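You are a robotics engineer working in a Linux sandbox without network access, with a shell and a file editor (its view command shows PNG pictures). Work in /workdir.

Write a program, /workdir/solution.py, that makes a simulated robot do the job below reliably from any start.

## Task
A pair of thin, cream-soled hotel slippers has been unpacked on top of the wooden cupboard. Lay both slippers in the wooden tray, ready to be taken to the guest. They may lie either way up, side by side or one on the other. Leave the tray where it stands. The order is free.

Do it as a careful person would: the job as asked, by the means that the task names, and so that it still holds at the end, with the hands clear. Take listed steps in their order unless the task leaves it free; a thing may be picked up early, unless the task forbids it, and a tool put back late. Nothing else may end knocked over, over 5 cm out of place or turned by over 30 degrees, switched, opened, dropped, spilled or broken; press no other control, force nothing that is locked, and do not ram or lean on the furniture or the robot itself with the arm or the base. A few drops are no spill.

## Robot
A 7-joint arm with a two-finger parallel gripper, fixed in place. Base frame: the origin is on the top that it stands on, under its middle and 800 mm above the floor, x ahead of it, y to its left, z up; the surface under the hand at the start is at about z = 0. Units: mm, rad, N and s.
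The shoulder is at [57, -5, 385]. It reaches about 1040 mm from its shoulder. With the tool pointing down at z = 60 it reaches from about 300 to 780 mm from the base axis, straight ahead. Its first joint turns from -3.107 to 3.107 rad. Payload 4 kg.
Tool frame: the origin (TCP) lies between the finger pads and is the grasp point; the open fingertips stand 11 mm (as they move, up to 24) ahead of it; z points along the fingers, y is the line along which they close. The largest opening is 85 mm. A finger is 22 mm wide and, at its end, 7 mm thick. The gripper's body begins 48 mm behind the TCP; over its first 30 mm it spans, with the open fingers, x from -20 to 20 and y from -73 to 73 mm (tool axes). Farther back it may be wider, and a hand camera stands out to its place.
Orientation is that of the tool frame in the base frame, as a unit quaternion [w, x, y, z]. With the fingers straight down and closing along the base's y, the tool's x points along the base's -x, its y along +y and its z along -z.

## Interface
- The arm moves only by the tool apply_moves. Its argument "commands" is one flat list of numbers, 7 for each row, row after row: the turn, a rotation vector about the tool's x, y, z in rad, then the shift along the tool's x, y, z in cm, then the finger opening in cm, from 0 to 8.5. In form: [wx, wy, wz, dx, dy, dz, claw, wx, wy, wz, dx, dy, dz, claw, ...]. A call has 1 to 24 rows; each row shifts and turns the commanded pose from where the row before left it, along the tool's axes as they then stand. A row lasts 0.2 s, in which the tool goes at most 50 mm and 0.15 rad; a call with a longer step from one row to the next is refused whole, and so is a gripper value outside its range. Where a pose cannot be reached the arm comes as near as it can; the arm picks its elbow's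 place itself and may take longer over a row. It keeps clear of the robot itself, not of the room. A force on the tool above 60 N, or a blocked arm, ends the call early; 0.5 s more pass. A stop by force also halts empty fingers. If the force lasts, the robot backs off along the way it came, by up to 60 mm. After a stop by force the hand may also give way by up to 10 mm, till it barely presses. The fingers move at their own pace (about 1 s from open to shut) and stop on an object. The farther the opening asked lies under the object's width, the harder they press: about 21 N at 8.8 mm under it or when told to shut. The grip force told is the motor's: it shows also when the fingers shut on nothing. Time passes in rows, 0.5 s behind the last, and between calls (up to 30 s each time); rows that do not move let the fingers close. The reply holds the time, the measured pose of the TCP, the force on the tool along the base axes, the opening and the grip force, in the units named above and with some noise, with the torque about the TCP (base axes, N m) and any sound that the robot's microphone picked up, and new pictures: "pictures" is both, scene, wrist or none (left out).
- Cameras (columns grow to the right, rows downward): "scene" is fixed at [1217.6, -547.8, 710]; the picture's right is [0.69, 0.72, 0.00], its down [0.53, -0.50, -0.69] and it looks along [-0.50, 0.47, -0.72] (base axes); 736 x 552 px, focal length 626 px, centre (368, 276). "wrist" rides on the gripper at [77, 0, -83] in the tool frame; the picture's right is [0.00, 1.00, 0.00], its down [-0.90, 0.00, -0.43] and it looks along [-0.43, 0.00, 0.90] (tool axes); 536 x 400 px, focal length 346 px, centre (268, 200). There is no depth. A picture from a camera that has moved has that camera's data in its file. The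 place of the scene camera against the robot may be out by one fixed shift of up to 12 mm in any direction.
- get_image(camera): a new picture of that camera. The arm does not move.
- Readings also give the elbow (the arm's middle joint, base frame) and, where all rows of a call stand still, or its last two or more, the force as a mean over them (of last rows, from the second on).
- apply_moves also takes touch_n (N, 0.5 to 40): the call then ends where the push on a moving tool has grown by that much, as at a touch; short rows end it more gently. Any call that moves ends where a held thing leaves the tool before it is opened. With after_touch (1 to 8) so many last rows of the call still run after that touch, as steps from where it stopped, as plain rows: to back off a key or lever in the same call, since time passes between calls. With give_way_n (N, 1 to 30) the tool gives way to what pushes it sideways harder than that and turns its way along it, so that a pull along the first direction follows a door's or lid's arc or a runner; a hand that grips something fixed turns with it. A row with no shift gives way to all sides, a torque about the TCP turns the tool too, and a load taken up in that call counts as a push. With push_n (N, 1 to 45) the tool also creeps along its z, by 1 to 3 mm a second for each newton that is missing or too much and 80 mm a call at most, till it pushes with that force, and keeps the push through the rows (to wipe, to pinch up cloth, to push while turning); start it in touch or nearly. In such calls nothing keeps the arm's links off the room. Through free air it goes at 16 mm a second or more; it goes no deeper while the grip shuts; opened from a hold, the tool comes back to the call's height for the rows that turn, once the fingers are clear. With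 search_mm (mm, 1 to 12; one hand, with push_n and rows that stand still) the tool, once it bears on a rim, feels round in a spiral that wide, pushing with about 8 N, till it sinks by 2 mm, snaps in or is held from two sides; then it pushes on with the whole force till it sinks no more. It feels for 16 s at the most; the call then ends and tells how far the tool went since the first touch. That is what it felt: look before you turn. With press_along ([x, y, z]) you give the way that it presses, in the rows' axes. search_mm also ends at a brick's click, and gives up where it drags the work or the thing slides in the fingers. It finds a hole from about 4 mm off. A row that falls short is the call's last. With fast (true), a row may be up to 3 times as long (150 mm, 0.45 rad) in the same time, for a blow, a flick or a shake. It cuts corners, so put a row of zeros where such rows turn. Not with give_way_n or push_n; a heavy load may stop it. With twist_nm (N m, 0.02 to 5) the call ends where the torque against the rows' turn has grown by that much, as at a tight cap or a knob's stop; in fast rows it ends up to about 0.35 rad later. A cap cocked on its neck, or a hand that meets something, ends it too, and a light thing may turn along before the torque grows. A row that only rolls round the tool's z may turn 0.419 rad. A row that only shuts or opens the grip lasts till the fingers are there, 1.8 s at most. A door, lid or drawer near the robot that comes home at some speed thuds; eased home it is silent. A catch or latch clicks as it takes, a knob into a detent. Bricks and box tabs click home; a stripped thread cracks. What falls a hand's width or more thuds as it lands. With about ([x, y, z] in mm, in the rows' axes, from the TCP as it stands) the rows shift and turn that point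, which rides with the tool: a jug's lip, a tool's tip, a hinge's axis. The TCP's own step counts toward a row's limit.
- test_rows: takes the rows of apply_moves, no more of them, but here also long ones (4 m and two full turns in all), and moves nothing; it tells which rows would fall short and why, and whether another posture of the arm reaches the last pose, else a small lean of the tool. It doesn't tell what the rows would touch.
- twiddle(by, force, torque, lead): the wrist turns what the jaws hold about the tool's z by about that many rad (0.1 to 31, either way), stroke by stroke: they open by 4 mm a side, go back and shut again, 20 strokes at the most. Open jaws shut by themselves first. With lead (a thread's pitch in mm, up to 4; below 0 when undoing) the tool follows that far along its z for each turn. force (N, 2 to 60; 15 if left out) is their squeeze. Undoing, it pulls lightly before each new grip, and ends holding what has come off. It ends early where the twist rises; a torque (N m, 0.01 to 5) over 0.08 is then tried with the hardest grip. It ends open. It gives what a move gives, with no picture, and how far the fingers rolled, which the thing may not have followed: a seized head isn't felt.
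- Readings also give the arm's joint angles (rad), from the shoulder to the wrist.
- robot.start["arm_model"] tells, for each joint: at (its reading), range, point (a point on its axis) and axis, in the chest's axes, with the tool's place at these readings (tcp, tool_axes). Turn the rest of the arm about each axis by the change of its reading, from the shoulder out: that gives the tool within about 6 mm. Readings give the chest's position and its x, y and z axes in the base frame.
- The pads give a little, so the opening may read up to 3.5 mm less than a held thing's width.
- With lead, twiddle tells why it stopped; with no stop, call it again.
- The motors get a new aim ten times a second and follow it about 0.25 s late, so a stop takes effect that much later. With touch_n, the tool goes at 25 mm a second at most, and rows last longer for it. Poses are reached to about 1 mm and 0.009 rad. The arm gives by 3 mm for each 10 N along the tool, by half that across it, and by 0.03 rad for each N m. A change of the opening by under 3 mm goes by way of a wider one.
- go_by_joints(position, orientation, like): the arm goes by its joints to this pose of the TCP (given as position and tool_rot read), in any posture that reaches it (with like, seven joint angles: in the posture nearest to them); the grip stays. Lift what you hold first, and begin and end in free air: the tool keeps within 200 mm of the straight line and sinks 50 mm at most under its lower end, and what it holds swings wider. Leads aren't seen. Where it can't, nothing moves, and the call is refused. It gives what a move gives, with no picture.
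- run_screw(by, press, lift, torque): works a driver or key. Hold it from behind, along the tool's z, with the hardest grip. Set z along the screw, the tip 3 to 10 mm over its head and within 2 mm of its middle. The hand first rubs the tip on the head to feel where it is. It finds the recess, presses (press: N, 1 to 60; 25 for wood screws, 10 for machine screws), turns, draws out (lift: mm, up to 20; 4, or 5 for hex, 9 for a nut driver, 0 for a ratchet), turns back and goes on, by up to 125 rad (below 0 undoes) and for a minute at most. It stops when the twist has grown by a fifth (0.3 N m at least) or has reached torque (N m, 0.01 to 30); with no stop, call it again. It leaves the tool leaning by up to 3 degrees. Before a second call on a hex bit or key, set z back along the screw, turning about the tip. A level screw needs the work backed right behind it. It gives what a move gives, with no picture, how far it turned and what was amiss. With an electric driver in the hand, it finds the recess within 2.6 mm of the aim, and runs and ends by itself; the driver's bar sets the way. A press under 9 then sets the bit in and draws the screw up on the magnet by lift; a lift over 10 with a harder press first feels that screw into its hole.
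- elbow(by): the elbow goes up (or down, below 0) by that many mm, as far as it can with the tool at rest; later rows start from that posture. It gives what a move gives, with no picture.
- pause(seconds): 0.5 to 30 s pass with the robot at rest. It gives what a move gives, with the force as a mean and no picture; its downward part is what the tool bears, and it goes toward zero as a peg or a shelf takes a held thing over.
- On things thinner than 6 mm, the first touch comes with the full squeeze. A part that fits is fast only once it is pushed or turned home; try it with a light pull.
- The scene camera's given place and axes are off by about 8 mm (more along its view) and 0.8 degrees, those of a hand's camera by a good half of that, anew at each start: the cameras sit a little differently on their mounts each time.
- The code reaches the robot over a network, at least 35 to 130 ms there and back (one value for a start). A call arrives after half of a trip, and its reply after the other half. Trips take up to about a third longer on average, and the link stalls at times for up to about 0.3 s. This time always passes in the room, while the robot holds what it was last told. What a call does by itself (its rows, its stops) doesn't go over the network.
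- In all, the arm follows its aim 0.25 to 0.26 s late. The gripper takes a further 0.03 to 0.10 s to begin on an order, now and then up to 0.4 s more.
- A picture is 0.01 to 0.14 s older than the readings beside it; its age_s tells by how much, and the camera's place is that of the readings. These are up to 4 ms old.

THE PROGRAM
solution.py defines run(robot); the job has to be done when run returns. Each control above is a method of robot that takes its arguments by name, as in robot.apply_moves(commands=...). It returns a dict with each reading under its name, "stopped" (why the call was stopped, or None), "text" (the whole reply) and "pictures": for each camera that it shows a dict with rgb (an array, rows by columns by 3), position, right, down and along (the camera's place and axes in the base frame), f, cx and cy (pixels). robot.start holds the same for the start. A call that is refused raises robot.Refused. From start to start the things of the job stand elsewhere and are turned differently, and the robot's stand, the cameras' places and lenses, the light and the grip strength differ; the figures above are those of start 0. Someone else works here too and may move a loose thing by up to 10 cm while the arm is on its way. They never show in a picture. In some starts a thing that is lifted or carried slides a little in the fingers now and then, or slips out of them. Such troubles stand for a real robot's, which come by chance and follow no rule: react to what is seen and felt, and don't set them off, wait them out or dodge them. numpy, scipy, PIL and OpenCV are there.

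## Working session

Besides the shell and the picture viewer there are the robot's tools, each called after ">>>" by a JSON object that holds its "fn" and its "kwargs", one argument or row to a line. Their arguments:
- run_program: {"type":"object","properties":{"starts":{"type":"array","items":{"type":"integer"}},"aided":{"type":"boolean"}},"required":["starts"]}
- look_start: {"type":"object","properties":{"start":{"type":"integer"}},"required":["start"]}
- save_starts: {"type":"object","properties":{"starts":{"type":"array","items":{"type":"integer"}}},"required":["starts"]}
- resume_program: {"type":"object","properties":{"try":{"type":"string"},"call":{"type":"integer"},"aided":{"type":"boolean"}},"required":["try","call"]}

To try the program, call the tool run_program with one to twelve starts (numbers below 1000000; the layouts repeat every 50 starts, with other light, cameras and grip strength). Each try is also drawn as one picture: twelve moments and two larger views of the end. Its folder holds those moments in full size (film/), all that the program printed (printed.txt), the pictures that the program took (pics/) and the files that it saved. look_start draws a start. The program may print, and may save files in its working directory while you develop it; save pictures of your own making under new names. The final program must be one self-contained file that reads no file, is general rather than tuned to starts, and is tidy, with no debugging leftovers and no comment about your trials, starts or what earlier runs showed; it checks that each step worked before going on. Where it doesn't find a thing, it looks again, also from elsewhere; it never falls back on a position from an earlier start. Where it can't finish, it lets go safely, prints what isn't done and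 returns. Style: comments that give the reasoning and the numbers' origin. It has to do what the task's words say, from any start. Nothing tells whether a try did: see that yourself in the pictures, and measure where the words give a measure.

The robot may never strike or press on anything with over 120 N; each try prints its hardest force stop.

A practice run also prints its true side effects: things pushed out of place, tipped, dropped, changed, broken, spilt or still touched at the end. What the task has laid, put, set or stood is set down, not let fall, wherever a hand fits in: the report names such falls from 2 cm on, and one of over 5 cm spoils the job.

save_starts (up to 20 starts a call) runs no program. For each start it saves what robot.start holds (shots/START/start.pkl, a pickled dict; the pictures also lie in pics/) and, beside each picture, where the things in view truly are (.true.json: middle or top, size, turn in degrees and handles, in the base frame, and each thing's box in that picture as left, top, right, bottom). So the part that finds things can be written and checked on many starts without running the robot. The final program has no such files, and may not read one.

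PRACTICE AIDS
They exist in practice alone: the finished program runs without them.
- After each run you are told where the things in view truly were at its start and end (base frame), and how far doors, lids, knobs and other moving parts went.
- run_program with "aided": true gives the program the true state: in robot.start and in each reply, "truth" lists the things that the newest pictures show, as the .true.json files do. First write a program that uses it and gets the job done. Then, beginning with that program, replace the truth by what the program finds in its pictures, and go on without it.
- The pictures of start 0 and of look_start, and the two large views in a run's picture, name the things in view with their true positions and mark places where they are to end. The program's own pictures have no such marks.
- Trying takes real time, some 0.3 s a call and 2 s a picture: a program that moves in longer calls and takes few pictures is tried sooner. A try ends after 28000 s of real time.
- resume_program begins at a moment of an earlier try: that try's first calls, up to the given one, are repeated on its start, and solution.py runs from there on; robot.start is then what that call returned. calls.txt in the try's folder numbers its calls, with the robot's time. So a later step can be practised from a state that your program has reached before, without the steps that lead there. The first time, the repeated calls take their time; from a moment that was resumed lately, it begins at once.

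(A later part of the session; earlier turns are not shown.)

```bash
cd /workdir && cat dev/clean.sh && sh dev/clean.sh && python3 -c "import solution; print('ok')" && wc solution.py && grep -n -i "trace\|DBG\|debug" solution.py | head
```

```text
cd /workdir; cat src/p1.py src/p2.py src/p3.py src/p4.py src/p5.py | grep -vE '^\s*trace(_move|_layout)?\(|# DBG$' > ${1:-solution.py}
python3 -c "import ast;ast.parse(open('${1:-solution.py}').read())"; grep -nE 'trace|DBG' ${1:-solution.py}; wc -l ${1:-solution.py}; awk 'length>125{print FILENAME": "NR": "length}' ${1:-solution.py}
1615 solution.py
ok
 1615 10393 83316 solution.py
```

```bash
cd /workdir && sed -n 1,520p solution.py
```

```text
"""Lay two hotel slippers in the wooden tray, and leave the tray where it stands.

The program looks, does one thing and looks again, until no slipper is left outside the tray:
  * A slipper is picked up across its heel, the only part that fits between the fingers.
  * One whose heel the hand can't get at is first slid round under two fingertips.
  * One that the tray stands on is first inched out, since a plain pull drags the tray along.
  * One that has slipped onto the tray's rim is picked up as it leans there, or slid down first.
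The room's wall runs along the cupboard, so before each long move the elbow is swung clear of it.

Units are mm, rad and N in the base frame. A thing's "lie" is (x, y, heading). A slipper heads
toward its toe, and its "state" adds its height and tilt to that. A hand "pose" is (x, y, z,
heading of the camera's side, lean x, lean y), where the lean is the level direction that the
fingers point to, times their angle from straight down.
"""
import contextlib
import functools
import itertools

import cv2
import numpy as np
from scipy import ndimage
from scipy.spatial.transform import Rotation

# Slipper, measured in pictures from above: the sole's width against the distance from the toe.
SOLE_FROM_TOE = np.array([0, 2, 5, 15, 25, 35, 45, 60, 85, 115, 154, 194, 217, 234, 244, 254, 264, 272, 276, 277])
SOLE_WIDTH = np.array([0, 29, 45, 73.5, 90, 101, 108, 113, 113, 109, 98, 88.7, 85.3, 84, 81.6, 74.7, 61, 41, 20, 0])
HALF_LENGTH = 138.5
THICKNESS = 10.5

# Tray, measured likewise: half sizes, and the heights of its floor, sides and handles.
TRAY_OUT = np.array([210.0, 140.0])
TRAY_IN = np.array([194.0, 124.0])
FLOOR, RIM, HANDLE = 9.0, 45.0, 62.0

# The robot's stand: a round foot, and over it a plate under which a slipper fits.
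FOOT_RADIUS = 110.0
PLATE_LOW, PLATE_HIGH = np.array([-115.0, -127.0, 68.0]), np.array([117.0, 224.0, 102.0])
COLUMN_RADIUS = 48.0

# The arm, from its model: the shoulder, and the lengths on to the elbow, the wrist and the TCP.
SHOULDER = np.array([60.0, 0.0, 385.0])
UPPER_ARM, FOREARM, WRIST_BACK = 421.0, 314.0, 309.5


# ---------------------------------------------------------------- plane geometry

def first(items):
    return items[0]


def wrap(angle):
    return (angle + np.pi) % (2 * np.pi) - np.pi


def unit(angle):
    return np.stack([np.cos(angle), np.sin(angle)], -1)


def heading(vector):
    return np.arctan2(vector[..., 1], vector[..., 0])


def length(vector):
    return np.sqrt(np.einsum("...i,...i", vector, vector))


def turned(points, angle):
    c, s = np.cos(angle), np.sin(angle)
    return np.stack([c * points[..., 0] - s * points[..., 1], s * points[..., 0] + c * points[..., 1]], -1)


def laid(shape, lie):
    """A shape's points, shape (n, 2), for each lie in an array of lies."""
    return turned(shape, lie[..., None, 2]) + lie[..., None, :2]


def seen_from(lie, points):
    return turned(points[..., :2] - lie[:2], -lie[2])


def at_height(points, z):
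    return np.concatenate([points, np.broadcast_to(z, points.shape[:-1])[..., None]], -1)


def grid(*axes):
    return np.array(list(itertools.product(*axes)), float)


def spaced(corners, step):
    """Points about `step` apart round a closed polygon."""
    ring = np.vstack([corners, corners[:1]])
    along = np.r_[0, np.cumsum(length(np.diff(ring, axis=0)))]
    stations = np.linspace(0, along[-1], int(along[-1] / step), endpoint=False)
    return np.stack([np.interp(stations, along, column) for column in ring.T], -1)


def box_gap(points, half):
    """Distance from a box about the origin, below zero inside it."""
    over = np.abs(points) - half
    return length(np.maximum(over, 0)) + np.minimum(functools.reduce(np.maximum, np.moveaxis(over, -1, 0)), 0)


def tray_gap(tray, points, half=TRAY_OUT):
    return box_gap(seen_from(tray, points), half)


def rim_gap(tray, points):
    """Distance from the tray's walls, seen from above."""
    return np.abs(tray_gap(tray, points, (TRAY_OUT + TRAY_IN) / 2)) - (TRAY_OUT - TRAY_IN)[0] / 2


def rim_height(tray, points):
    """The height of the wall near these points. The end walls rise from the corners to a level handle, 110 mm wide."""
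    local = np.abs(seen_from(tray, points))
    return np.where(local[..., 0] > TRAY_IN[0] - 15, np.interp(local[..., 1], [55, 128], [HANDLE, RIM]), RIM)


def plate_gap(points):
    """Distance from the stand's plate, in the plane or in space as the points are given."""
    n = points.shape[-1]
    return box_gap(points - (PLATE_LOW + PLATE_HIGH)[:n] / 2, (PLATE_HIGH - PLATE_LOW)[:n] / 2)


HALF_SOLE = np.c_[HALF_LENGTH - SOLE_FROM_TOE, SOLE_WIDTH / 2]
SOLE = np.vstack([HALF_SOLE, HALF_SOLE[-2:0:-1] * [1, -1]])
OUTLINE = spaced(SOLE, 14)
SOLE_GAPS = np.array([[-cv2.pointPolygonTest(np.float32(SOLE), (x, y), True) for y in range(0, 151, 3)]
                      for x in range(-240, 241, 3)])
CORNERS = np.array([[1, 1], [-1, 1], [-1, -1], [1, -1]])
TRAY_BODY = np.array([[x * TRAY_OUT[0], y * across, z] for x, y in CORNERS
                      for across, z in ((TRAY_OUT[1], 0), (TRAY_OUT[1], RIM), (55, HANDLE))])


def sole_gap(lie, points):
    """Distance from a slipper's outline, below zero on the sole."""
    local = seen_from(lie, points)
    return ndimage.map_coordinates(SOLE_GAPS, [(local[..., 0] + 240) / 3, np.abs(local[..., 1]) / 3],
                                   order=1, mode="nearest")


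def state_of(lie, ground=0.0):
    """A slipper's state is its lie, the height of its upper face, and how that rises to the toe and to the left."""
    return lie if len(lie) == 6 else np.r_[lie, ground + THICKNESS, 0, 0]


def sole_at(shape, states):
    """Points of a sole in space, for each in an array of states."""
    slope, roll = states[..., 4:5], states[..., 5:6]
    rise = shape[:, 1] * np.sin(roll)
    level = np.stack([shape[:, 0] * np.cos(slope) - rise * np.sin(slope), shape[:, 1] * np.cos(roll)], -1)
    return at_height(laid(level, states), states[..., 3:4] + shape[:, 0] * np.sin(slope) + rise * np.cos(slope))


def sole_axes(state):
    """Unit vectors toward the toe, to the left and out of the upper face."""
    middle, *ends = sole_at(np.array([[0, 0], [1, 0], [0, 1]]), state)
    forward, left = ends - middle
    return forward, left, np.cross(forward, left)


def ground_height(tray, points, flat):
    """The height of the cupboard, the tray, or the slippers that lie flat on either."""
    level = FLOOR * (tray_gap(tray, points) < 0) + THICKNESS * sum(sole_gap(lie, points) < 0 for lie in flat)
    return np.where(rim_gap(tray, points) < 0, rim_height(tray, points), level)


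def at_rest(tray, lies, flat):
    """The states in which a slipper rests at these lies: tilted so that its weight, 11 mm toward the toe, is lowest."""
    edge, states = spaced(SOLE, 6), np.c_[lies, np.zeros((len(lies), 3))]
    for step in (0.2, 0.07, 0.025, 0.01):
        ground = ground_height(tray, sole_at(edge, states), flat)
        tilts = states[:, None, 4:] + step * grid(range(-3, 4), range(-3, 4))
        heights = (ground[:, None] - np.sin(tilts) @ edge.T).max(-1) + THICKNESS
        best = np.arange(len(lies)), np.argmin(heights + 11 * np.sin(tilts[..., 0]), 1)
        states[:, 3:] = np.c_[heights[best], tilts[best]]
    return states


# ---------------------------------------------------------------- seeing

def tool_axes(reply):
    w, x, y, z = reply["tool_rot"]
    return Rotation.from_quat([x, y, z, w]).as_matrix()


class View:
    """One picture, sorted into materials by colour, and the means to lay shapes over it."""

    def __init__(self, reply, camera, shift=(0, 0, 0), white=None):
        picture = reply["pictures"][camera]
        self.axes = np.array([picture[key] for key in ("right", "down", "along")], float)
        self.eye = np.array(picture["position"], float) + np.array(shift) @ self.axes
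        self.focal = picture["f"]
        self.centre = np.array([picture["cx"], picture["cy"]]) - 0.5
        self.rgb = cv2.GaussianBlur(np.float32(picture["rgb"]), (0, 0), 0.9)
        self.tcp, self.tool = np.array(reply["position"], float), tool_axes(reply)
        self.blind = self.covered(grid(*zip(PLATE_LOW, PLATE_HIGH)), 3)
        ring = unit(np.linspace(0, 2 * np.pi, 16))
        for points, top in ((ring * FOOT_RADIUS, 40), (ring * COLUMN_RADIUS + SHOULDER[:2], 250)):
            self.blind |= self.covered(np.vstack([at_height(points, 0), at_height(points, top)]), 3)
        if camera == "wrist":
            self.hide_fingers(reply["finger_gap"])
        self.sort_colours(white)

    def hide_fingers(self, gap):
        tip = tip_ahead(gap)
        for side in (1, -1):
            pad = grid((-11, 11), (gap / 2, gap / 2 + 7), (tip,))
            links = grid((-14, 16), (gap / 2 - 1, gap / 2 + 19), (tip - 30,))
            root = grid((-20, 22), (25, 76), (-48,))
            for part in (np.vstack([pad, links]), np.vstack([links, root])):
                self.blind |= self.covered(self.tcp + (part * [1, side, 1]) @ self.tool.T, 4)

    def sort_colours(self, white):
        """Ratios of the channels don't change with the light; the pale things give the camera's cast.

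        Against the pale things, (log G/R, log B/G) measures about (-.40, -.10) on the cupboard,
        (-.27, -.35) on the tray and (-.14, -.50) on the carpet. Shade and grain draw the last two
        out along a slope of 0.28, and sheen draws the first along one of 0.6 or more.
        """
        log = np.log(self.rgb + 2)
        a, b = log[..., 1] - log[..., 0], log[..., 2] - log[..., 1]
        if white is None:
            # In a wide view, wall and slippers make up over a tenth of the brighter half, and are the least brown.
            pale = (self.rgb[..., 1] >= np.median(self.rgb[..., 1][~self.blind])) & ~self.blind
            pale &= a + b > np.percentile((a + b)[pale], 90) - 0.25
            white = np.median(a[pale]), np.median(b[pale])
        self.white = white
        a, b = a - white[0], b - white[1]
        self.cupboard = (a - 0.6 * b < -0.19) & (a < -0.2) & ~self.blind
        # Lamps of different colours shift tray and carpet by up to half the gap between them, so
        # the line between the two is drawn where the fewest pixels are, between -.15 and -.03.
        brown, tone = (a - 0.6 * b >= -0.19) & (b < -0.17) & ~self.blind, a - 0.28 * b
        counts = ndimage.gaussian_filter1d(np.float32(np.histogram(tone[brown], 60, (-0.24, 0.06))[0]), 2)
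        self.wood = brown & (tone < -0.1475 + 0.005 * np.argmin(counts[18:42]))
        self.pale = (a > -0.14) & (b > -0.22) & ~self.blind
        # The sole is the brightest thing near its edge, which sets it off from its grey side.
        blue = self.rgb[..., 2]
        dull = np.median(blue[self.cupboard | self.wood]) if (self.cupboard | self.wood).any() else 0
        self.cream = self.pale & (blue > 0.68 * cv2.dilate(blue, np.ones((9, 9)))) & (blue > 1.35 * dull)

    def project(self, points):
        local = (points - self.eye) @ self.axes.T
        return self.centre + self.focal * local[..., :2] / np.maximum(local[..., 2:], 10)

    def covered(self, points, grow=0):
        """The pixels within the convex hull of these points."""
        mask = np.zeros(self.rgb.shape[:2], np.uint8)
        ahead = points[(points - self.eye) @ self.axes[2] > 10]
        if len(ahead) > 2:
            hull = cv2.convexHull(np.int32(np.round(self.project(ahead))))
            cv2.fillConvexPoly(mask, hull, 1)
            if grow:
                cv2.polylines(mask, [hull], True, 1, 2 * grow)
        return mask > 0

    def sample(self, image, points):
        """An image's values where these points show; zero for those out of view."""
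        pixels = self.project(points)
        return ndimage.map_coordinates(np.float32(image), [pixels[..., 1], pixels[..., 0]], order=1)

    def scorer(self, evidence):
        """A function that sums the evidence inside outlines, as an integral along their edges."""
        rows = np.cumsum(np.pad(cv2.GaussianBlur(np.float32(evidence), (0, 0), 1.5), ((2, 2), (1, 0))), 1)

        def score(outlines):
            here = self.project(outlines)
            there = np.roll(here, -1, -2)
            middle, rise = (here + there) / 2, (there - here)[..., 1]
            sums = ndimage.map_coordinates(rows, [middle[..., 1] + 2, middle[..., 0] + 0.5], order=1, mode="nearest")
            return (sums * rise).sum(-1) * np.sign((middle[..., 0] * rise).sum(-1))

        return score


def camera_shift(views):
    """How far the wrist camera sits from its given place, told by where the open finger pads show."""
    # The edges of a pad that face the camera, as pairs of ends in the tool frame.
    edges = np.array([[(10.7, 44.2, -25), (10.7, 44.2, 5)], [(10.7, 49.5, -25), (10.7, 49.5, 5)],
                      [(10.7, 44.7, -25.8), (10.7, 49, -25.8)], [(8.9, 44.2, 10.7), (8.9, 49, 10.7)],
                      [(6, 42.5, 11), (-6, 42.5, 11)], [(-10.6, 42.5, -10), (-10.6, 42.5, 5)]])
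    pad = np.linspace(edges[:, 0], edges[:, 1], 8, axis=1)
    pads = np.vstack([pad, pad * [1, -1, 1]])

    def contrast(view, shifts):
        points = view.tcp + pads @ view.tool.T
        along = view.project(points[:, -1]) - view.project(points[:, 0])
        across = turned(along / length(along)[:, None], np.pi / 2)[:, None]
        pixels = view.project(points - (shifts @ view.axes)[:, None, None])
        sides = [cv2.remap(np.sqrt(view.rgb), np.float32(pixels + side * across).reshape(len(shifts), -1, 2), None,
                           cv2.INTER_LINEAR, borderMode=cv2.BORDER_REPLICATE) for side in (1, -1)]
        return np.sqrt(length(sides[0] - sides[1])).sum(-1)

    # The mount is out by some 3 mm across the view and 5 along it; the search spans four times that.
    best = np.zeros(3)
    for count, step in ((12, [1, 1, 1.8]), (5, [0.2, 0.2, 0.3])):
        shifts = best + grid(*[np.arange(-count, count + 1)] * 3) * step
        best = shifts[np.argmax(sum(contrast(view, shifts) for view in views))]
    return best


def climb(score, guess, steps):
    """Pattern search for the best score near a guess; a step of zero holds that figure fixed."""
    moves = grid(*[(0, -step, step) if step else (0,) for step in steps])
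    best, size = np.array(guess, float), 1.0
    for _ in range(80):
        pick = np.argmax(score(best + size * moves))
        best = best + size * moves[pick]
        size /= 2 if pick == 0 else 1
        if size < 0.04:
            break
    return best


class Cupboard:
    """The cupboard's top as a strip that the robot stands on, with the room's wall along one side."""

    CELL = 4.0

    def __init__(self, views, toward):
        points = grid(*[np.arange(-1100, 1101, 8)] * 2)
        points = points[(points @ unit(toward) > 0) & (length(points) < 1100)]
        ground = at_height(points, 0)
        # The tray stands on the top but may jut out. Other colours count little against it: slippers hide it too.
        top = sum(v.sample(np.select([v.blind, v.cupboard, v.wood], [0, 1, 0.1], -0.3), ground) for v in views)
        pale = sum(v.sample(v.pale, ground) for v in views)
        found = []
        for angle in toward + np.radians(np.arange(-45, 45, 0.5)):
            lanes = np.int32((points @ unit(angle + np.pi / 2) + 1200) / 4)
            profile = np.bincount(lanes, top, 600)
            right, left = np.cumsum(profile[299::-1]), np.cumsum(profile[300:])
            found.append((right.max() + left.max(), angle, -4.0 * (right.argmax() + 1), 4.0 * (left.argmax() + 1)))
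        _, self.angle, self.right, self.left = max(found)
        self.along, self.across = unit(self.angle), unit(self.angle + np.pi / 2)
        offset = points @ self.across
        self.wall_side = 1 if pale[offset > self.left].sum() >= pale[offset < self.right].sum() else -1
        self.middle = (self.left + self.right) / 2
        x, y = np.meshgrid(np.arange(-40, 1400, self.CELL), self.middle + np.arange(-400, 400, self.CELL))
        self.map = turned(np.stack([x, y], -1), self.angle)

    def edge_gap(self, points):
        """How far within the nearer of the top's long edges."""
        return (self.left - self.right) / 2 - np.abs(points[..., :2] @ self.across - self.middle)

    def wall_gap(self, points):
        """How far short of the top's back edge; the wall stands some 15 mm behind that."""
        return (self.left - self.right) / 2 - self.wall_side * (points[..., :2] @ self.across - self.middle)

    def spot(self, distance):
        """A point on the top's middle line."""
        return self.along * distance + self.across * self.middle

    def open_side(self):
        """A heading that leads well away from the wall."""
        return self.angle - 0.5 * self.wall_side

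    def wall_pixels(self, view):
        rows, columns = np.indices(view.blind.shape)
        rays = at_height((np.stack([columns, rows], -1) - view.centre) / view.focal, 1) @ view.axes
        return self.wall_gap(view.eye + rays * view.eye[2] / np.maximum(-rays[..., 2:], 0.01)) < 0

    def short_of_end(self, views):
        """Which of the map's columns lie before the last in which 30 mm of the top shows: beyond it is pale wall."""
        top = self.mapped(views, [view.cupboard for view in views], 0) * (self.edge_gap(self.map) > 0)
        return np.maximum.accumulate(top.sum(0)[::-1])[::-1] > 30 / self.CELL

    def search(self, evidence, shape, angles):
        """The lie of a shape that holds the most evidence on the map, and that evidence in mm2."""
        half = int(length(shape).max() / self.CELL) + 2
        found = []
        for angle in angles:
            stencil = np.zeros((2 * half + 1,) * 2, np.float32)
            cv2.fillPoly(stencil, [np.int32((turned(shape, angle) / self.CELL + half) * 16)], 1, shift=4)
            sums = cv2.filter2D(np.float32(evidence), -1, stencil, borderType=cv2.BORDER_CONSTANT)
            cell = np.unravel_index(np.argmax(sums), sums.shape)
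            found.append((sums[cell] * self.CELL ** 2, *self.map[cell], angle + self.angle))
        area, *lie = max(found)
        return np.array(lie), area

    def mapped(self, views, images, z):
        """The pictures' evidence seen from above at one height, as a mean over those that show it."""
        maps = np.array([view.sample(image, at_height(self.map, z)) for view, image in zip(views, images)])
        return maps.sum(0) / np.maximum((np.abs(maps) > 0.1).sum(0), 1)


def tray_body(lie, lift=0.0):
    return at_height(laid(TRAY_BODY[:, :2], lie), TRAY_BODY[:, 2] + lift)


def tray_evidence(view):
    """Pale things tell little: a slipper may lie in the tray as well as beside it."""
    return np.select([view.blind, view.wood, view.pale], [0, 1, -0.3], -1)


def fit_tray(views, lie, lift=0.0, steps=(4, 4, 0.02)):
    """Fit the tray's silhouette to its colour in all the pictures at once."""
    scorers = [view.scorer(tray_evidence(view)) for view in views]
    for _ in range(2):
        hulls = [cv2.convexHull(np.float32(view.project(tray_body(lie, lift))), returnPoints=False) for view in views]
        edges = [spaced(TRAY_BODY[hull.ravel()], 2) for hull in hulls]
        # The pull toward the first guess settles only what the pictures leave open.
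        lie = climb(lambda lies: sum(score(at_height(laid(edge[:, :2], lies), edge[:, 2] + lift))
                                     for score, edge in zip(scorers, edges)) - 2 * length(lies - lie) ** 2, lie, steps)
    return lie


def find_tray(cupboard, views):
    """The tray's lie, if an eighth of it shows."""
    evidence = cupboard.mapped(views, [tray_evidence(view) for view in views], RIM)
    lie, area = cupboard.search(evidence, CORNERS * TRAY_OUT, np.radians(np.arange(0, 180, 4)))
    return fit_tray(views, lie) if area > TRAY_OUT.prod() / 2 else None


def slipper_evidence(cupboard, view, tray, where):
    """Cream against all else, "outside" the tray, "inside" it or "anywhere"; nothing where the view is blocked."""
    if where == "inside":
        hidden = ~view.covered(tray_body(tray))
    elif where == "outside":
        hidden = view.covered(tray_body(tray), 2) | view.wood | cupboard.wall_pixels(view)
    else:
        hidden = cupboard.wall_pixels(view) & view.pale
    return np.select([view.blind | hidden, view.cream], [0.0, 1.0], -1.0)


def fit_slipper(views, images, guesses, steps):
    """The state near one of the guesses in which a sole holds the most evidence."""
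    scorers = [view.scorer(image) for view, image in zip(views, images)]
    edge = spaced(SOLE, 1.5)

    def score(states):
        return sum(scorer(sole_at(edge, states)) for scorer in scorers)

    states = np.array([climb(score, guess, steps) for guess in guesses])
    return states[np.argmax(score(states))]


def fit_flat(views, images, guess):
    """Heel and toe differ only by a taper, so both ways round are tried."""
    return fit_slipper(views, images, [guess + [0, 0, turn, 0, 0, 0] for turn in (0, np.pi)], (3, 3, 0.03, 0, 0, 0))


def without(views, images, states):
    """The evidence with these slippers' share taken out: another may lie under or on them."""
    images = [np.array(image) for image in images]
    for state, (view, image) in itertools.product(states, zip(views, images)):
        outline = np.int32(view.project(sole_at(SOLE, state)) * 16)
        cv2.fillPoly(image, [outline], 0, shift=4)
        # A raised slipper shows more of its side, which must not count as another one.
        cv2.polylines(image, [outline], True, 0, 1 + 4 * (state[3] > 25), shift=4)
    return images


def find_flat(cupboard, views, tray, where, perched):
    """The lies of the slippers that lie flat there, each with at least a fifth (5000 mm2) showing."""
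    ground, on_top = (FLOOR, 1) if where == "inside" else (0, cupboard.short_of_end(views))
    images = without(views, [slipper_evidence(cupboard, view, tray, where) for view in views], perched)
    found = []
    while len(found) + len(perched) < 2:
        rest = without(views, images, found)
        lie, area = cupboard.search(cupboard.mapped(views, rest, ground + THICKNESS) * on_top, SOLE,
                                    np.radians(np.arange(0, 360, 6)))
        if area < 5000:
            break
        found.append(fit_flat(views, rest, state_of(lie, ground)))
    # Where the two touch, each misleads the other's fit until it is taken out.
    if len(found) == 2:
        for i in (0, 1):
            found[i] = fit_flat(views, without(views, images, [found[1 - i]]), found[i])
    return [state[:3] for state in found]


def rim_crossing(views, tray, otherwise):
    """Points along the longest piece of the tray's rim that shows cream, if it is 30 mm or more."""
    ring = laid(spaced(CORNERS * (TRAY_OUT + TRAY_IN) / 2, 3), tray)
    points = at_height(ring, rim_height(tray, ring))
    # Sheen on the rim looks cream too, but is at most 12 px wide where a slipper is 60.
    disc = cv2.getStructuringElement(cv2.MORPH_ELLIPSE, (17, 17))
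    broad = [cv2.morphologyEx(np.uint8(view.cream), cv2.MORPH_OPEN, disc) > 0 for view in views]
    votes = sum(view.sample(np.select([view.blind, cream], [0, 1], -1), points) for view, cream in zip(views, broad))
    runs = ndimage.uniform_filter1d(np.float32(votes > 0.5), 10, mode="wrap") > 0.95
    if not runs.any():
        return otherwise
    pieces = ndimage.label(runs)[0]
    return ring[pieces == np.argmax(np.bincount(pieces[runs]))]


def fit_perched(cupboard, views, tray, crossing, flat):
    """The state of the slipper that rests on this piece of the rim, beside or on these flat ones."""
    # Part of it may show against the other slipper, so what is not pale at all tells the most.
    images = [slipper_evidence(cupboard, view, tray, "anywhere") * np.where(view.pale, 1, 3) for view in views]
    images = without(views, images, [state_of(lie, FLOOR * (tray_gap(tray, lie) < 0)) for lie in flat])
    scorers, edge = [view.scorer(image) for view, image in zip(views, images)], spaced(SOLE, 4)

    def score(lies):
        outlines = sole_at(edge, at_rest(tray, lies, flat))
        bare = sole_gap(np.zeros(3), turned(crossing - lies[:, None, :2], -lies[:, 2:])).max(-1)
        return sum(scorer(outlines) for scorer in scorers) - 1000 * np.maximum(bare - 3, 0)

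    lies = grid(np.arange(-126, 127, 18), np.arange(-45, 46, 15), np.arange(36) * np.pi / 18)
    lies[:, :2] = crossing.mean(0) + turned(lies[:, :2], lies[:, 2])
    scores, sectors = score(lies), np.arange(len(lies)) % 36 // 6
    # Heel and toe are much alike, so the best guess in each of six directions is followed up.
    fits = np.array([climb(score, lies[np.argmax(np.where(sectors == sector, scores, -np.inf))], (6, 6, 0.06))
                     for sector in range(6)])
    return at_rest(tray, fits, flat)[np.argmax(score(fits))]


def find_slippers(cupboard, views, tray, crossing):
    """The slippers as three lists: lies on the cupboard, lies in the tray, and the state of one on the rim."""
    outside, inside, perched = [], [], []
    # The one on the rim may rest on the other too, so each is fitted again with the other known.
    for _ in range(1 if crossing is None else 2):
        if crossing is not None:
            perched = [fit_perched(cupboard, views, tray, crossing, (inside + outside)[:1])]
        outside, inside = (find_flat(cupboard, views, tray, where, perched) for where in ("outside", "inside"))
    return outside, inside, perched


def fit_held(view, grip, toward):
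    """The state of a slipper that hangs by its heel from this point. It may have swung down between the pads."""
```

```bash
cd /workdir && sed -n 521,1060p solution.py
```

```text
    slope, behind = grid(np.radians(np.arange(-80, 31, 2)), np.arange(90, 131, 3)).T
    middles = grip + behind[:, None] * at_height(np.cos(slope)[:, None] * unit(toward), np.sin(slope))
    states = np.c_[middles[:, :2], np.full(len(slope), toward), middles[:, 2], slope, np.zeros(len(slope))]
    # There may be pale things behind it, so what is not pale counts for more.
    score = view.scorer(np.select([view.blind, view.pale], [0, 1], -2))
    return states[np.argmax(score(sole_at(spaced(SOLE, 1.5), states)))]


def tip_ahead(gap):
    """The fingertips swing forward as they shut: 11 mm ahead of the TCP when open, 24 when shut."""
    return np.interp(gap, [0, 40, 75, 85], [24, 21, 14.5, 11])


# ---------------------------------------------------------------- the hand and its reach

OPEN, TIPS = 85.0, 40.0         # openings: round a heel, and with both fingertips on a sole
SQUEEZE = 65.0                  # presses a heel with 20 to 26 N; with less it swings down, with 35 N it buckles
HEEL_HOLD = -101.0              # the fingers' place along a slipper, where it has just become 85 mm wide
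WEDGE = 22.0                    # they come down this much nearer the heel's end, where it is narrower
HOVER, CLEAR, CARRY = 100.0, 135.0, 180.0   # heights: over the tray, over the stand, and with a toe hanging 70 mm down
# Leaning toward the heel brings a heel close to the base within reach, and still holds well.
HOLDS = list(itertools.product(np.radians([0, -8, -15, -22, -28]), (0.0, np.pi)))
# Where on a sole the fingertips may press, from its middle toward the toe and to the left.
SPOTS = np.array([(0, 0), (40, 0), (-40, 0), (85, 0), (-85, 0), (40, 34), (40, -34)])
STROKE = 22.0                   # how far one pull takes a slipper that the tray stands on


def rotation(pose):
    """The tool's axes for a pose, or for each in an array of poses."""
    flat = pose.reshape(-1, 6)
    lean = Rotation.from_rotvec(flat[:, [5, 4, 3]] * [1, -1, 0]).as_matrix()
    turn = Rotation.from_rotvec(flat[:, 3:4] * [0, 0, 1]).as_matrix()
    return (lean @ turn * [1, -1, -1]).reshape(pose.shape[:-1] + (3, 3))


def pose_of(position, axes, near):
    """The pose with these tool axes, its heading taken round to within half a turn of `near`."""
    sideways = length(axes[:2, 2])
    lean = axes[:2, 2] / max(sideways, 1e-9) * np.arctan2(sideways, -axes[2, 2])
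    upright = Rotation.from_rotvec([-lean[1], lean[0], 0]).apply(axes[:, 0])
    return np.r_[position, near + wrap(heading(upright) - near), lean]


def bearing(points):
    return heading(points[..., :2] - SHOULDER[:2])


def to_wrist(pose):
    return pose[..., :3] - WRIST_BACK * rotation(pose)[..., 2] - SHOULDER


def stretch(pose):
    """From the shoulder to the wrist; the elbow's range allows 244 to 735 mm."""
    return length(to_wrist(pose))


def elbow_spot(pose):
    """Where the elbow is, seen from above, if it stays on top. Close to the base it stands out beyond the wrist."""
    wrist = to_wrist(pose)
    span = length(wrist)
    bend = np.arccos(np.clip((UPPER_ARM ** 2 + span ** 2 - FOREARM ** 2) / (2 * UPPER_ARM * span), -1, 1))
    return SHOULDER[:2] + UPPER_ARM * np.cos(bend + np.arcsin(wrist[..., 2] / span))[..., None] * unit(heading(wrist))


def in_reach(pose):
    return np.abs(stretch(pose) - 484) < 231


def leaned_into_reach(poses):
    """The poses with as little lean toward or away from the base added as brings them within reach."""
    poses = np.array(poses, float)
    for _ in range(30):
        distance = stretch(poses)
        step = 1.0 * (distance > 712) - (distance < 256)
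        if not step.any():
            break
        poses[..., 4:] += np.radians(1.5) * step[..., None] * unit(bearing(poses))
    return poses


def raised(pose, z):
    return np.r_[pose[:2], max(pose[2], z), pose[3:]]


def moved(pose, shift=(0, 0), up=0.0):
    return pose + np.r_[shift, up, 0, 0, 0]


def shifted(pose, shift):
    return pose + np.r_[shift, 0, 0, 0]


def on_tips(spot, turn, lean, gap, z):
    """The pose with the middle of the fingertips over a spot and their lowest corner at height z."""
    pose = np.concatenate([at_height(spot, 0), np.asarray(turn)[..., None], lean], -1)
    axes = rotation(pose)
    pose[..., :3] -= tip_ahead(gap) * axes[..., 2]
    pose[..., 2] += z + np.abs(axes[..., 2, :2]) @ [10, gap / 2 + 5]
    return pose


def hand_points(gap):
    """Points on the fingers, body, wrist and cameras in the tool frame, from the data and from pictures."""
    tip, knuckle = tip_ahead(gap), 52 + gap / 4
    parts = [grid((-x, 0, x), (-outer, -inner, inner, outer), (z,)) for z, x, inner, outer in
             np.linspace((tip, 11, gap / 2, gap / 2 + 7), (-30, 15, gap / 2, knuckle - 8), 5)]
    parts.append(grid((-20, 0, 20), np.linspace(-knuckle, knuckle, 9), (-48, -78)))
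    parts += [at_height(46 * unit(np.arange(8) * np.pi / 4), z) for z in (-85, -150, -230, -310)]
    parts.append(grid((55, 70, 85, 100), (-18, 18), (-66, -102)))
    parts.append(grid((82,), (-46, 0, 46), (-115, -160)))
    parts.append(grid((-58,), (-25, 0, 25), (-70, -115)))
    return np.vstack(parts)


HANDS = {gap: hand_points(gap) for gap in (OPEN, TIPS)}


def hand_at(pose, gap):
    return pose[..., None, :3] + HANDS[gap] @ np.swapaxes(rotation(pose), -1, -2)


def wall_room(cupboard, pose, points):
    """The hand's and the elbow's distance from the room's wall, less margins: the elbow is 90 mm thick and may stray."""
    return np.minimum(cupboard.wall_gap(points).min(-1) - 5, cupboard.wall_gap(elbow_spot(pose)) - 70)


def off_the_wall(cupboard, poses):
    """The poses within reach, and shifted as far as it takes to pass the room's wall."""
    poses = leaned_into_reach(poses)
    lack = np.maximum(8 - wall_room(cupboard, poses, hand_at(poses, OPEN)), 0)
    poses[..., :2] -= lack[..., None] * cupboard.wall_side * cupboard.across
    return leaned_into_reach(poses)


def finger_spots(pose, gap):
    """The corners of both fingertips."""
    corners = grid((-11, 11), (-gap / 2 - 7, -gap / 2, gap / 2, gap / 2 + 7), (tip_ahead(gap),))
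    return pose[..., None, :3] + corners @ np.swapaxes(rotation(pose), -1, -2)


# ---------------------------------------------------------------- planning

class Layout:
    """Where things are, and what the hand can do among them."""

    def __init__(self, cupboard, tray, outside, inside, perched):
        self.cupboard, self.tray = cupboard, tray
        self.outside, self.inside, self.perched = outside, inside, perched
        self.tray_lift = THICKNESS if any(self.under_tray(lie) > 0 for lie in outside) else 0.0
        self.known_places = {}

    def under_tray(self, lie):
        """How deep a slipper reaches under the tray; below zero, its distance from the tray."""
        corners = sole_gap(lie, laid(CORNERS * TRAY_OUT, self.tray)).min()
        return -min(tray_gap(self.tray, laid(OUTLINE, lie)).min(), corners)

    def others(self, lie):
        return [other for other in self.outside + self.perched if other is not lie]

    def tray_room(self, points):
        over = points[..., 2] - rim_height(self.tray, points) - self.tray_lift
        return np.maximum(rim_gap(self.tray, points), over).min(-1)

    def fixed_room(self, pose, points):
        """The least distance from the stand and the room's wall, less a margin."""
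        foot = np.maximum(length(points[..., :2]) - FOOT_RADIUS, points[..., 2] - 45)
        column = length(points[..., :2] - SHOULDER[:2]) - COLUMN_RADIUS - 20
        stand = np.minimum.reduce([foot - 8, column, plate_gap(points) - 12]).min(-1)
        return np.minimum(stand, wall_room(self.cupboard, pose, points))

    def room(self, pose, gap):
        points = hand_at(pose, gap)
        return np.minimum(self.tray_room(points), self.fixed_room(pose, points))

    def sunk(self, pose, lie):
        """How deep the open fingertips would stand in whatever lies under this slipper."""
        tips = finger_spots(pose, OPEN)
        flat = [other for other in self.outside + self.inside if other is not lie]
        return max((ground_height(self.tray, tips, flat) - tips[:, 2]).max(), 0)

    def wound(self, pose):
        """The pose's heading taken round the way that the last joint can go.

        Near that joint's limit the arm helps with its elbow, which swings to the side against
        the turn. So the hand turns far only the way that takes the elbow off the room's wall.
        """
        side, pose = self.cupboard.wall_side, pose.copy()
        pose[..., 3] = bearing(pose) + side * (wrap(side * (pose[..., 3] - bearing(pose)) - 0.65) + 0.65)
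        return pose

    @staticmethod
    def twist_cost(pose):
        return 25 * np.maximum(np.abs(pose[..., 3] - bearing(pose)) - 2.0, 0)

    def hold_pose(self, lie, hold, z=0.0):
        """The hand round a slipper's heel. A hold is (lean toward the toe, camera's side from the toe)."""
        forward = unit(lie[..., 2])
        lean = np.asarray(hold[0])[..., None] * forward
        return self.wound(on_tips(lie[..., :2] + HEEL_HOLD * forward, lie[..., 2] + hold[1], lean, OPEN, z))

    def place(self, hold, origin=None):
        """The best (cost, lie, pose) in which to lay down a slipper held so, or None."""
        if hold not in self.known_places:
            self.known_places[hold] = self.places(hold)
        cost, lies, poses = self.known_places[hold]
        if not len(cost):
            return None
        if origin is not None:
            cost = cost + 5 * np.abs(poses[:, 3] - origin[3]) + 0.02 * length(lies[:, :2] - origin[:2])
        best = np.argmin(cost)
        return cost[best], lies[best], poses[best]

    def places(self, hold):
        lies = np.c_[laid(IN_TRAY[:, :2], self.tray), IN_TRAY[:, 2] + self.tray[2]]
        level = self.hold_pose(lies, hold, FLOOR)
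        lean = leaned_into_reach(level)[:, 4:]
        poses = on_tips(lies[:, :2] + HEEL_HOLD * unit(lies[:, 2]), level[:, 3], lean, OPEN, FLOOR)
        # Leaning for reach tips the slipper, and what is tipped up falls when let go:
        # 25 degrees leave its middle some 25 mm over the floor. It may not be tipped toe down.
        tipped = lean - level[:, 4:]
        toe_up = np.degrees((tipped * unit(lies[:, 2])).sum(-1))
        tipped = np.degrees(length(tipped))
        keep = (tipped < 28) & (toe_up > -4) & (stretch(poses) < 718)
        lies, poses, tipped, margin = lies[keep], poses[keep], tipped[keep], IN_TRAY[keep, 3]
        if not len(lies):
            return [], lies, poses
        # Where the knuckles would meet the rim, the hand stops a little higher.
        higher = np.clip(7 - self.room(poses, OPEN), 0, 8)
        poses[:, 2] += higher
        room = self.room(poses, OPEN)
        cost = (tipped + 2.5 * np.maximum(tipped - 12, 0) + 1.5 * np.maximum(32 - margin, 0)
                + np.maximum(20 - room, 0) + 2 * higher + self.twist_cost(poses))
        # A slipper that sticks between the open fingers is stripped off with its heel against an end wall,
        # so places count for more from which the hand can back 10 mm past that point.
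        forward = unit(lies[:, 2])
        along = np.cos(lies[:, 2] - self.tray[2])
        heel = seen_from(self.tray, lies[:, :2] - HALF_LENGTH * forward)[:, 0]
        backed = poses.copy()
        backed[:, :2] -= ((TRAY_IN[0] + heel * np.sign(along)) / np.abs(along) + 10)[:, None] * forward
        cost += 12 * ((np.abs(along) < 0.96) | ~in_reach(backed) | (self.room(backed, OPEN) < 2))
        for other in self.inside:
            cost = cost + 25 * (sole_gap(other, laid(OUTLINE * 0.8, lies)) < 0).mean(-1)
        return cost[room > 6], lies[room > 6], poses[room > 6]

    def picks(self, lie, others, spare=0.0):
        """The ways to take up a flat slipper and lay it in the tray, as (cost, hold, pose), best first."""
        outline = laid(OUTLINE, lie)
        heel = outline[OUTLINE[:, 0] < -60]
        lanes = laid(grid(np.linspace(HEEL_HOLD - WEDGE - 11, HEEL_HOLD + 11, 4), (-50, 0, 50)), lie)
        if (self.under_tray(lie) > 6 or plate_gap(heel).min() < 4 + spare
                or self.cupboard.edge_gap(lie[:2] + HEEL_HOLD * unit(lie[2])) < spare - 15
                or any(sole_gap(other, lanes).min() < 3 + spare for other in others)):
            return []
        poses = self.hold_pose(np.tile(lie, (len(HOLDS), 1)), np.array(HOLDS).T)
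        ways = np.stack([poses] + [moved(poses, -WEDGE * unit(lie[2]), up) for up in (0, 40, 88)], 1)
        usable = (np.abs(stretch(ways) - 484) < 230 - spare).all(-1)
        usable[usable] = self.room(ways[usable], OPEN).min(-1) > 3 + spare
        return self.priced(itertools.compress(zip(HOLDS, poses), usable))

    def perched_picks(self, state):
        """The same for a slipper on the rim: the hand is tilted with it, and reaches past its underside if it can."""
        forward, left, normal = sole_axes(state)
        underside = sole_at(np.array([[HEEL_HOLD, 0]]), state)[0] - THICKNESS * normal
        found = []
        for lean, side in HOLDS:
            y, z = -np.cos(side) * left, np.sin(lean) * forward - np.cos(lean) * normal
            for depth in (8, 5, 2, -1, -3):
                tcp = underside - depth * normal - tip_ahead(OPEN) * z
                pose = self.wound(pose_of(tcp, np.c_[np.cross(y, z), y, z], 0))
                entry = shifted(pose, -WEDGE * forward)
                ways = np.array([pose] + [shifted(entry, up * normal) for up in (0, 40, 88)])
                if (self.sunk(pose, state) < 1 and self.sunk(entry, state) < 8
                        and in_reach(ways).all() and self.room(ways, OPEN).min() > 1):
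                    found.append(((lean, side), pose))
                    break
        return self.priced(found)

    def priced(self, grasps):
        found = []
        for hold, pose in grasps:
            place = self.place(hold, pose)
            if place:
                found.append((place[0] + self.twist_cost(pose) - 0.6 * np.degrees(hold[0]), hold, pose))
        return sorted(found, key=first)

    def pressing(self, spots, turns, z):
        """Poses with both fingertips on a sole, leaning about the line between them as reach and wall call for."""
        leans = np.radians([0, 5, -5, 10, -10, 15, -15, 20, -20, 25, -25, 30, -30])
        tried = on_tips(np.repeat(spots[:, None], len(leans), 1), np.repeat(turns[:, None], len(leans), 1),
                        leans[:, None] * unit(turns)[:, None], TIPS, z)
        usable = in_reach(tried) & in_reach(tried + [0, 0, 50, 0, 0, 0])
        usable &= self.cupboard.wall_gap(elbow_spot(tried)) > 76
        usable &= self.cupboard.wall_gap(SHOULDER + to_wrist(tried)) > 80
        # The hand's body, 70 mm up from the TCP, juts out by up to 63 mm on the side away from the camera.
        usable &= self.cupboard.wall_gap(tried[..., :3] - 70 * rotation(tried)[..., 2]) > 75
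        return tried[np.arange(len(spots)), np.argmax(usable, 1)]

    def slipper_room(self, lies):
        """How far slippers that lie so are from the stand's foot and the wall, and from tipping off the edge."""
        outlines = laid(OUTLINE, lies)
        return np.minimum.reduce([length(outlines).min(-1) - FOOT_RADIUS, self.cupboard.wall_gap(outlines).min(-1) + 5,
                                  self.cupboard.edge_gap(lies) - 45, self.cupboard.edge_gap(outlines).min(-1) + 75])

    def slide_poses(self, states, others, spots=SPOTS, turns=np.arange(4) * np.pi / 2):
        """The best (cost, poses) for two fingertips that take a slipper through these states, or None."""
        found = []
        for spot, turn in itertools.product(spots, turns):
            # Near the sole's edge there is room for both tips only one behind the other.
            if spot[1] and abs(np.cos(turn)) > 0.5:
                continue
            way = sole_at(spot[None], states)[:, 0]
            poses = self.pressing(way[:, :2], states[:, 2] + turn, way[:, 2:])
            middle = poses[len(poses) // 2]
            poses[:, 3] += self.wound(middle)[3] - middle[3]
            tips = finger_spots(poses, TIPS)
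            if (not in_reach(poses).all() or np.abs(self.wound(poses)[:, 3] - poses[:, 3]).max() > 1
                    or np.abs(np.diff(poses[:, 4:], axis=0)).max() > 0.3 or self.cupboard.edge_gap(tips).min() < 5
                    or any(sole_gap(other, tips[0]).min() < 0 for other in others)
                    or self.room(np.vstack([poses, raised(poses[0], 70), raised(poses[-1], 70)]), TIPS).min() < 5):
                continue
            cost = np.abs(spot) @ [0.1, 0.3] + 60 * length(poses[:, 4:]).max() + self.twist_cost(poses).max()
            found.append((cost, poses))
        return min(found, key=first, default=None)

    def paths(self, lie):
        """Straight slides from this lie, with or without a turn, and what each costs."""
        changes = np.vstack([grid(np.arange(-150, 211, 30), np.arange(-150, 151, 30), np.arange(-180, 181, 15)),
                             grid(np.arange(-45, 46, 15), np.arange(-45, 46, 15), np.arange(-22.5, 23, 7.5))])
        changes[:, 2] *= np.pi / 180
        changes[:, :2] = turned(changes[:, :2], self.cupboard.angle)
        cost = 15 + 0.1 * length(changes[:, :2]) + 12 * np.abs(changes[:, 2])
        return lie[:3] + changes[:, None] * np.linspace(0, 1, 11)[:, None], cost

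    def slides(self, lie, spare, limit=np.inf):
        """Slides that leave a slipper ready to be picked up, as (cost with the pick, poses), best first."""
        others = self.others(lie)
        paths, cost = self.paths(lie)
        outlines = laid(OUTLINE, paths)
        # On the way it may come no nearer to anything than it is, unless there is room to spare.
        room = np.minimum(self.slipper_room(paths), tray_gap(self.tray, outlines).min(-1))
        keep = (room.min(-1) > min(room[0, 0] - 1, 8)) & (room[:, -1] > 8)
        cost += 0.3 * np.maximum(30 - room[:, -1], 0)
        for other in others:
            cost += 3 * np.maximum(-sole_gap(other, outlines[:, 1:]).min(-1), 0).mean(-1)
        least = min((place[0] for place in map(self.place, HOLDS) if place), default=np.inf)
        found = []
        for index in np.flatnonzero(keep)[np.argsort(cost[keep])][:400]:
            if cost[index] + least >= limit:
                break
            picks = self.picks(paths[index, -1], others, spare)
            if picks and cost[index] + picks[0][0] < limit:
                way = self.slide_poses(np.array([state_of(on) for on in paths[index]]), others)
                if way and cost[index] + picks[0][0] + way[0] < limit:
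                    found.insert(0, (cost[index] + picks[0][0] + way[0], way[1]))
                    limit = found[0][0] - 5
        return found

    def winding_slides(self, lie):
        """Where no straight slide will do: the poses for as much as can be done of a winding one, shortest first.

        A wave spreads over a lattice of lies, 10 mm and 5 degrees apart, till it meets one that can be picked up.
        """
        others, half = self.others(lie), np.array([18, 18, 36])
        lies = lie + (np.moveaxis(np.indices(2 * half + 1), 0, -1) - half) * [10, 10, np.radians(5)]
        outlines, heels = laid(OUTLINE, lies), lies[..., :2] + HEEL_HOLD * unit(lies[..., 2])
        room = np.minimum.reduce([self.slipper_room(lies), tray_gap(self.tray, outlines).min(-1),
                                  *(sole_gap(other, outlines).min(-1) + 10 for other in others)])
        # Each cell's count of steps from the present lie. The lattice's border stays shut.
        free, count = ndimage.binary_erosion(np.ones_like(room)) & (room > min(room[tuple(half)] - 1, 5)), 0
        waves = np.full(room.shape, np.inf)
        waves[tuple(half)] = 0
        while (waves == count).any():
            count += 1
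            waves[ndimage.maximum_filter(waves < count, 3) & free & np.isinf(waves)] = count
        # The hand is 146 mm wide, so the way keeps the heel off the room's wall as well as the slipper off things.
        ease = np.minimum(room, 20) + np.minimum(self.cupboard.wall_gap(heels), 90)
        ends = np.argwhere(np.isfinite(waves) & (waves > 0) & (room > 8) & (self.cupboard.wall_gap(heels) > 60))
        ends = ends[np.argsort(waves[tuple(ends.T)] + 0.1 * length(ends - half))]
        for spare in (8, 2):
            for end in itertools.islice((end for end in ends if self.picks(lies[tuple(end)], others, spare)), 0, 40, 4):
                cells = [end]
                while waves[tuple(cells[0])]:
                    near = np.int32(cells[0] + grid(*[(-1, 0, 1)] * 3))
                    near = near[waves[tuple(near.T)] < waves[tuple(cells[0])]]
                    cells.insert(0, near[np.argmax(ease[tuple(near.T)] - 3 * length(near - half))])
                states = np.array([state_of(lies[tuple(cell)]) for cell in cells])
                ways = (self.slide_poses(states[:count], others) for count in range(len(cells), min(len(cells) - 1, 3), -1))
                yield from itertools.islice((way[1] for way in ways if way), 1)

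    def perched_slides(self, state):
        """Slides that take a slipper down off the rim, to the side where its low end is, best first."""
        paths, cost = self.paths(state)
        ends = paths[:, -1]
        room = np.minimum(rim_gap(self.tray, laid(OUTLINE, ends)).min(-1), self.slipper_room(ends))
        cost += np.maximum(25 - room, 0)
        # The fingertips press on the low half, if they can side by side along a level line.
        spots = SPOTS[SPOTS @ state[4:] < 5]
        turns = np.array([0, np.pi]) + np.pi / 2 * (abs(state[5]) > 2 * abs(state[4]))
        found = []
        for index in np.flatnonzero(room > 6)[np.argsort(cost[room > 6])][:300]:
            states = at_rest(self.tray, paths[index], self.outside + self.inside)
            # Where the model rises a little, it would push the other slipper; where it rises much, a wall.
            rise = np.maximum(np.diff(states[:, 3]), 0).sum()
            way = rise < 7 and (self.slide_poses(states, [], spots, turns)
                                or self.slide_poses(states, [], spots, turns + np.pi / 2))
            if way:
                found.append((cost[index] + 8 * rise + way[0], way[1]))
                if len(found) > 20:
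                    break
        return sorted(found, key=first)

    def pulls(self, lie):
        """Ways to inch a slipper out from under the tray, as (cost, stop, strokes), best first.

        The fingertips press beside the tray's wall and pull; the tray comes along. They lift and
        go back to `stop`, which puts the tray back, while the slipper stays. Each stroke is a
        pair of poses; it may also swing the free end round the held one, past the stand's foot.
        """
        body = laid(np.vstack([OUTLINE * scale for scale in (1, 0.6, 0.2)]), lie)
        depth = tray_gap(self.tray, body)
        pinch = body[depth <= max(depth.min(), 0)].mean(0)
        found = []
        for direction, aside in itertools.product(self.tray[2] + np.radians(np.arange(0, 360, 15)), range(-48, 49, 8)):
            out = unit(direction)
            if out @ (lie[:2] - pinch) < 0.3 * length(lie[:2] - pinch):
                continue
            spots = pinch + aside * unit(direction + np.pi / 2) + np.arange(160, -10, -1.0)[:, None] * out
            spots = spots[np.abs(tray_gap(self.tray, spots) - 20) < 25]
            if not len(spots):
                continue
            poses = self.wound(self.pressing(spots, np.full(len(spots), direction + np.pi), THICKNESS + 6))
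            stop = poses[np.argmax(self.tray_room(hand_at(poses, TIPS)) < 0)]
            spot = finger_spots(stop, TIPS).mean(0)[:2]
            # A push that meets the wall askew would slide along it.
            square = (tray_gap(self.tray, spot + out) - tray_gap(self.tray, spot))
            if square < 0.8 or sole_gap(lie, finger_spots(stop, TIPS)).max() > 4:
                continue
            for swing in np.radians([0, 4, -4, 8, -8, 12, -12]):
                option = self.strokes(lie, pinch, spot + 3 * out, stop[3], swing)
                if option:
                    found.append((option[0] + 0.4 * abs(aside) + 60 * (1 - square), stop, option[1]))
        return sorted(found, key=first)

    def strokes(self, lie, pinch, spot, turn, swing):
        others, pull = self.others(lie), -STROKE * unit(turn)
        end = pinch + pull + turned(spot - pinch, swing)
        poses = self.pressing(np.array([spot, end]), np.array([turn, turn + swing]), THICKNESS)
        spots = finger_spots(poses, TIPS)
        if (not in_reach(poses).all() or self.fixed_room(poses, hand_at(poses, TIPS)).min() < 0
                or self.cupboard.edge_gap(spots).min() < 0
                or any(sole_gap(other, spots[0]).min() < 0 for other in others)):
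            return None
        cost, usable = self.twist_cost(poses[0]), 0
        for count in range(10):
            if sole_gap(lie, spots[0]).max() <= 4 and usable == count:
                usable += 1
            lie = np.r_[pinch + pull + turned(lie[:2] - pinch, swing), lie[2] + swing]
            cost += 8 + 20 * abs(swing) + 1.5 * max(8 - self.slipper_room(lie), 0) + 6 * (usable <= count)
            cost += sum(0.5 * max(-sole_gap(other, laid(OUTLINE, lie)).min(), 0) for other in others)
            if self.under_tray(lie) < -12:
                return (cost, [poses] * min(usable, 3)) if usable else None
        return None


def lies_in_tray():
    """Lies in the tray's own frame that fit between its walls, each with its margin."""
    lies = grid(np.arange(-120, 121, 12), np.arange(-60, 61, 10), np.radians(np.arange(0, 360, 7.5)))
    margin = -box_gap(laid(OUTLINE, lies), TRAY_IN).max(-1)
    return np.c_[lies, margin][margin > 11]


IN_TRAY = lies_in_tray()


# ---------------------------------------------------------------- moving

class Setback(Exception):
    """A step did not go as planned; the job goes on from a fresh look."""


class OutOfReach(Setback):
    """A step was given up before anything moved."""


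class Stuck(Exception):
    """Going on would do more harm than stopping."""


class Linkage:
    """Foretells the arm's posture: it follows the tool with the least motion of its joints."""

    def __init__(self, start):
        self.model = {key: np.array(value) for key, value in start["arm_model"].items()}
        self.chest = np.transpose(start["chest axes"]), np.array(start["chest position"])

    def chain(self, joints):
        """A point on each joint's axis, those axes, the TCP and the tool's axes."""
        model, (turn, shift), points, axes = self.model, self.chest, [], []
        for point, axis, angle in zip(model["point"], model["axis"], joints - model["at"]):
            points.append(turn @ point + shift)
            axes.append(turn @ axis)
            turn = turn @ cv2.Rodrigues(angle * axis)[0]
            shift = points[-1] - turn @ point
        return np.array(points), np.array(axes), turn @ model["tcp"] + shift, turn @ model["tool_axes"].T

    def reach(self, joints, pose):
        """The joints at a pose close by, the elbow's place, and the motion that leaves the tool still."""
        goal = rotation(pose)
        for _ in range(3):
            points, axes, tcp, tool = self.chain(joints)
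            # A rad of the tool's turn is weighed like 300 mm, the length of the hand.
            rates = np.c_[np.cross(axes, tcp - points) / 300, axes]
            error = np.r_[(pose[:3] - tcp) / 300, cv2.Rodrigues(goal @ tool.T)[0].ravel()]
            joints = joints + rates @ np.linalg.solve(rates.T @ rates + 4e-4 * np.eye(6), error)
        return joints, points[3], np.linalg.svd(rates)[0][:, 6]

    def slack(self, joints):
        """How far the joints that roll are from their limits."""
        return (self.model["range"][::2, 1] - np.abs(joints[::2])).min()

    def postures(self, joints, pose, way):
        """The postures, a quarter rad apart, through which the elbow swings one way round with the tool at rest."""
        swing = way * self.reach(joints, pose)[2]
        for _ in range(12):
            joints, elbow, onward = self.reach(joints + swing / 4, pose)
            swing = onward * np.sign(onward @ swing)
            # No joint that turns may meet its limit, and the elbow stays as high as the shoulder, far over everything.
            if np.delete(self.model["range"][:, 1] - np.abs(joints), 3).min() < 0.1 or elbow[2] < SHOULDER[2]:
                return
            yield joints

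    def risk(self, joints, steps, cupboard):
        """How ill this posture suits these steps, in mm that the elbow comes too near the room's wall.

        It touches at 50 mm and is foretold to within 30, but only while no joint nears its limit.
        """
        worst = 0
        for step in steps:
            joints, elbow, _ = self.reach(joints, step)
            worst = max(worst, max(110 - cupboard.wall_gap(elbow), 0) + 60 * max(0.4 - self.slack(joints), 0)
```

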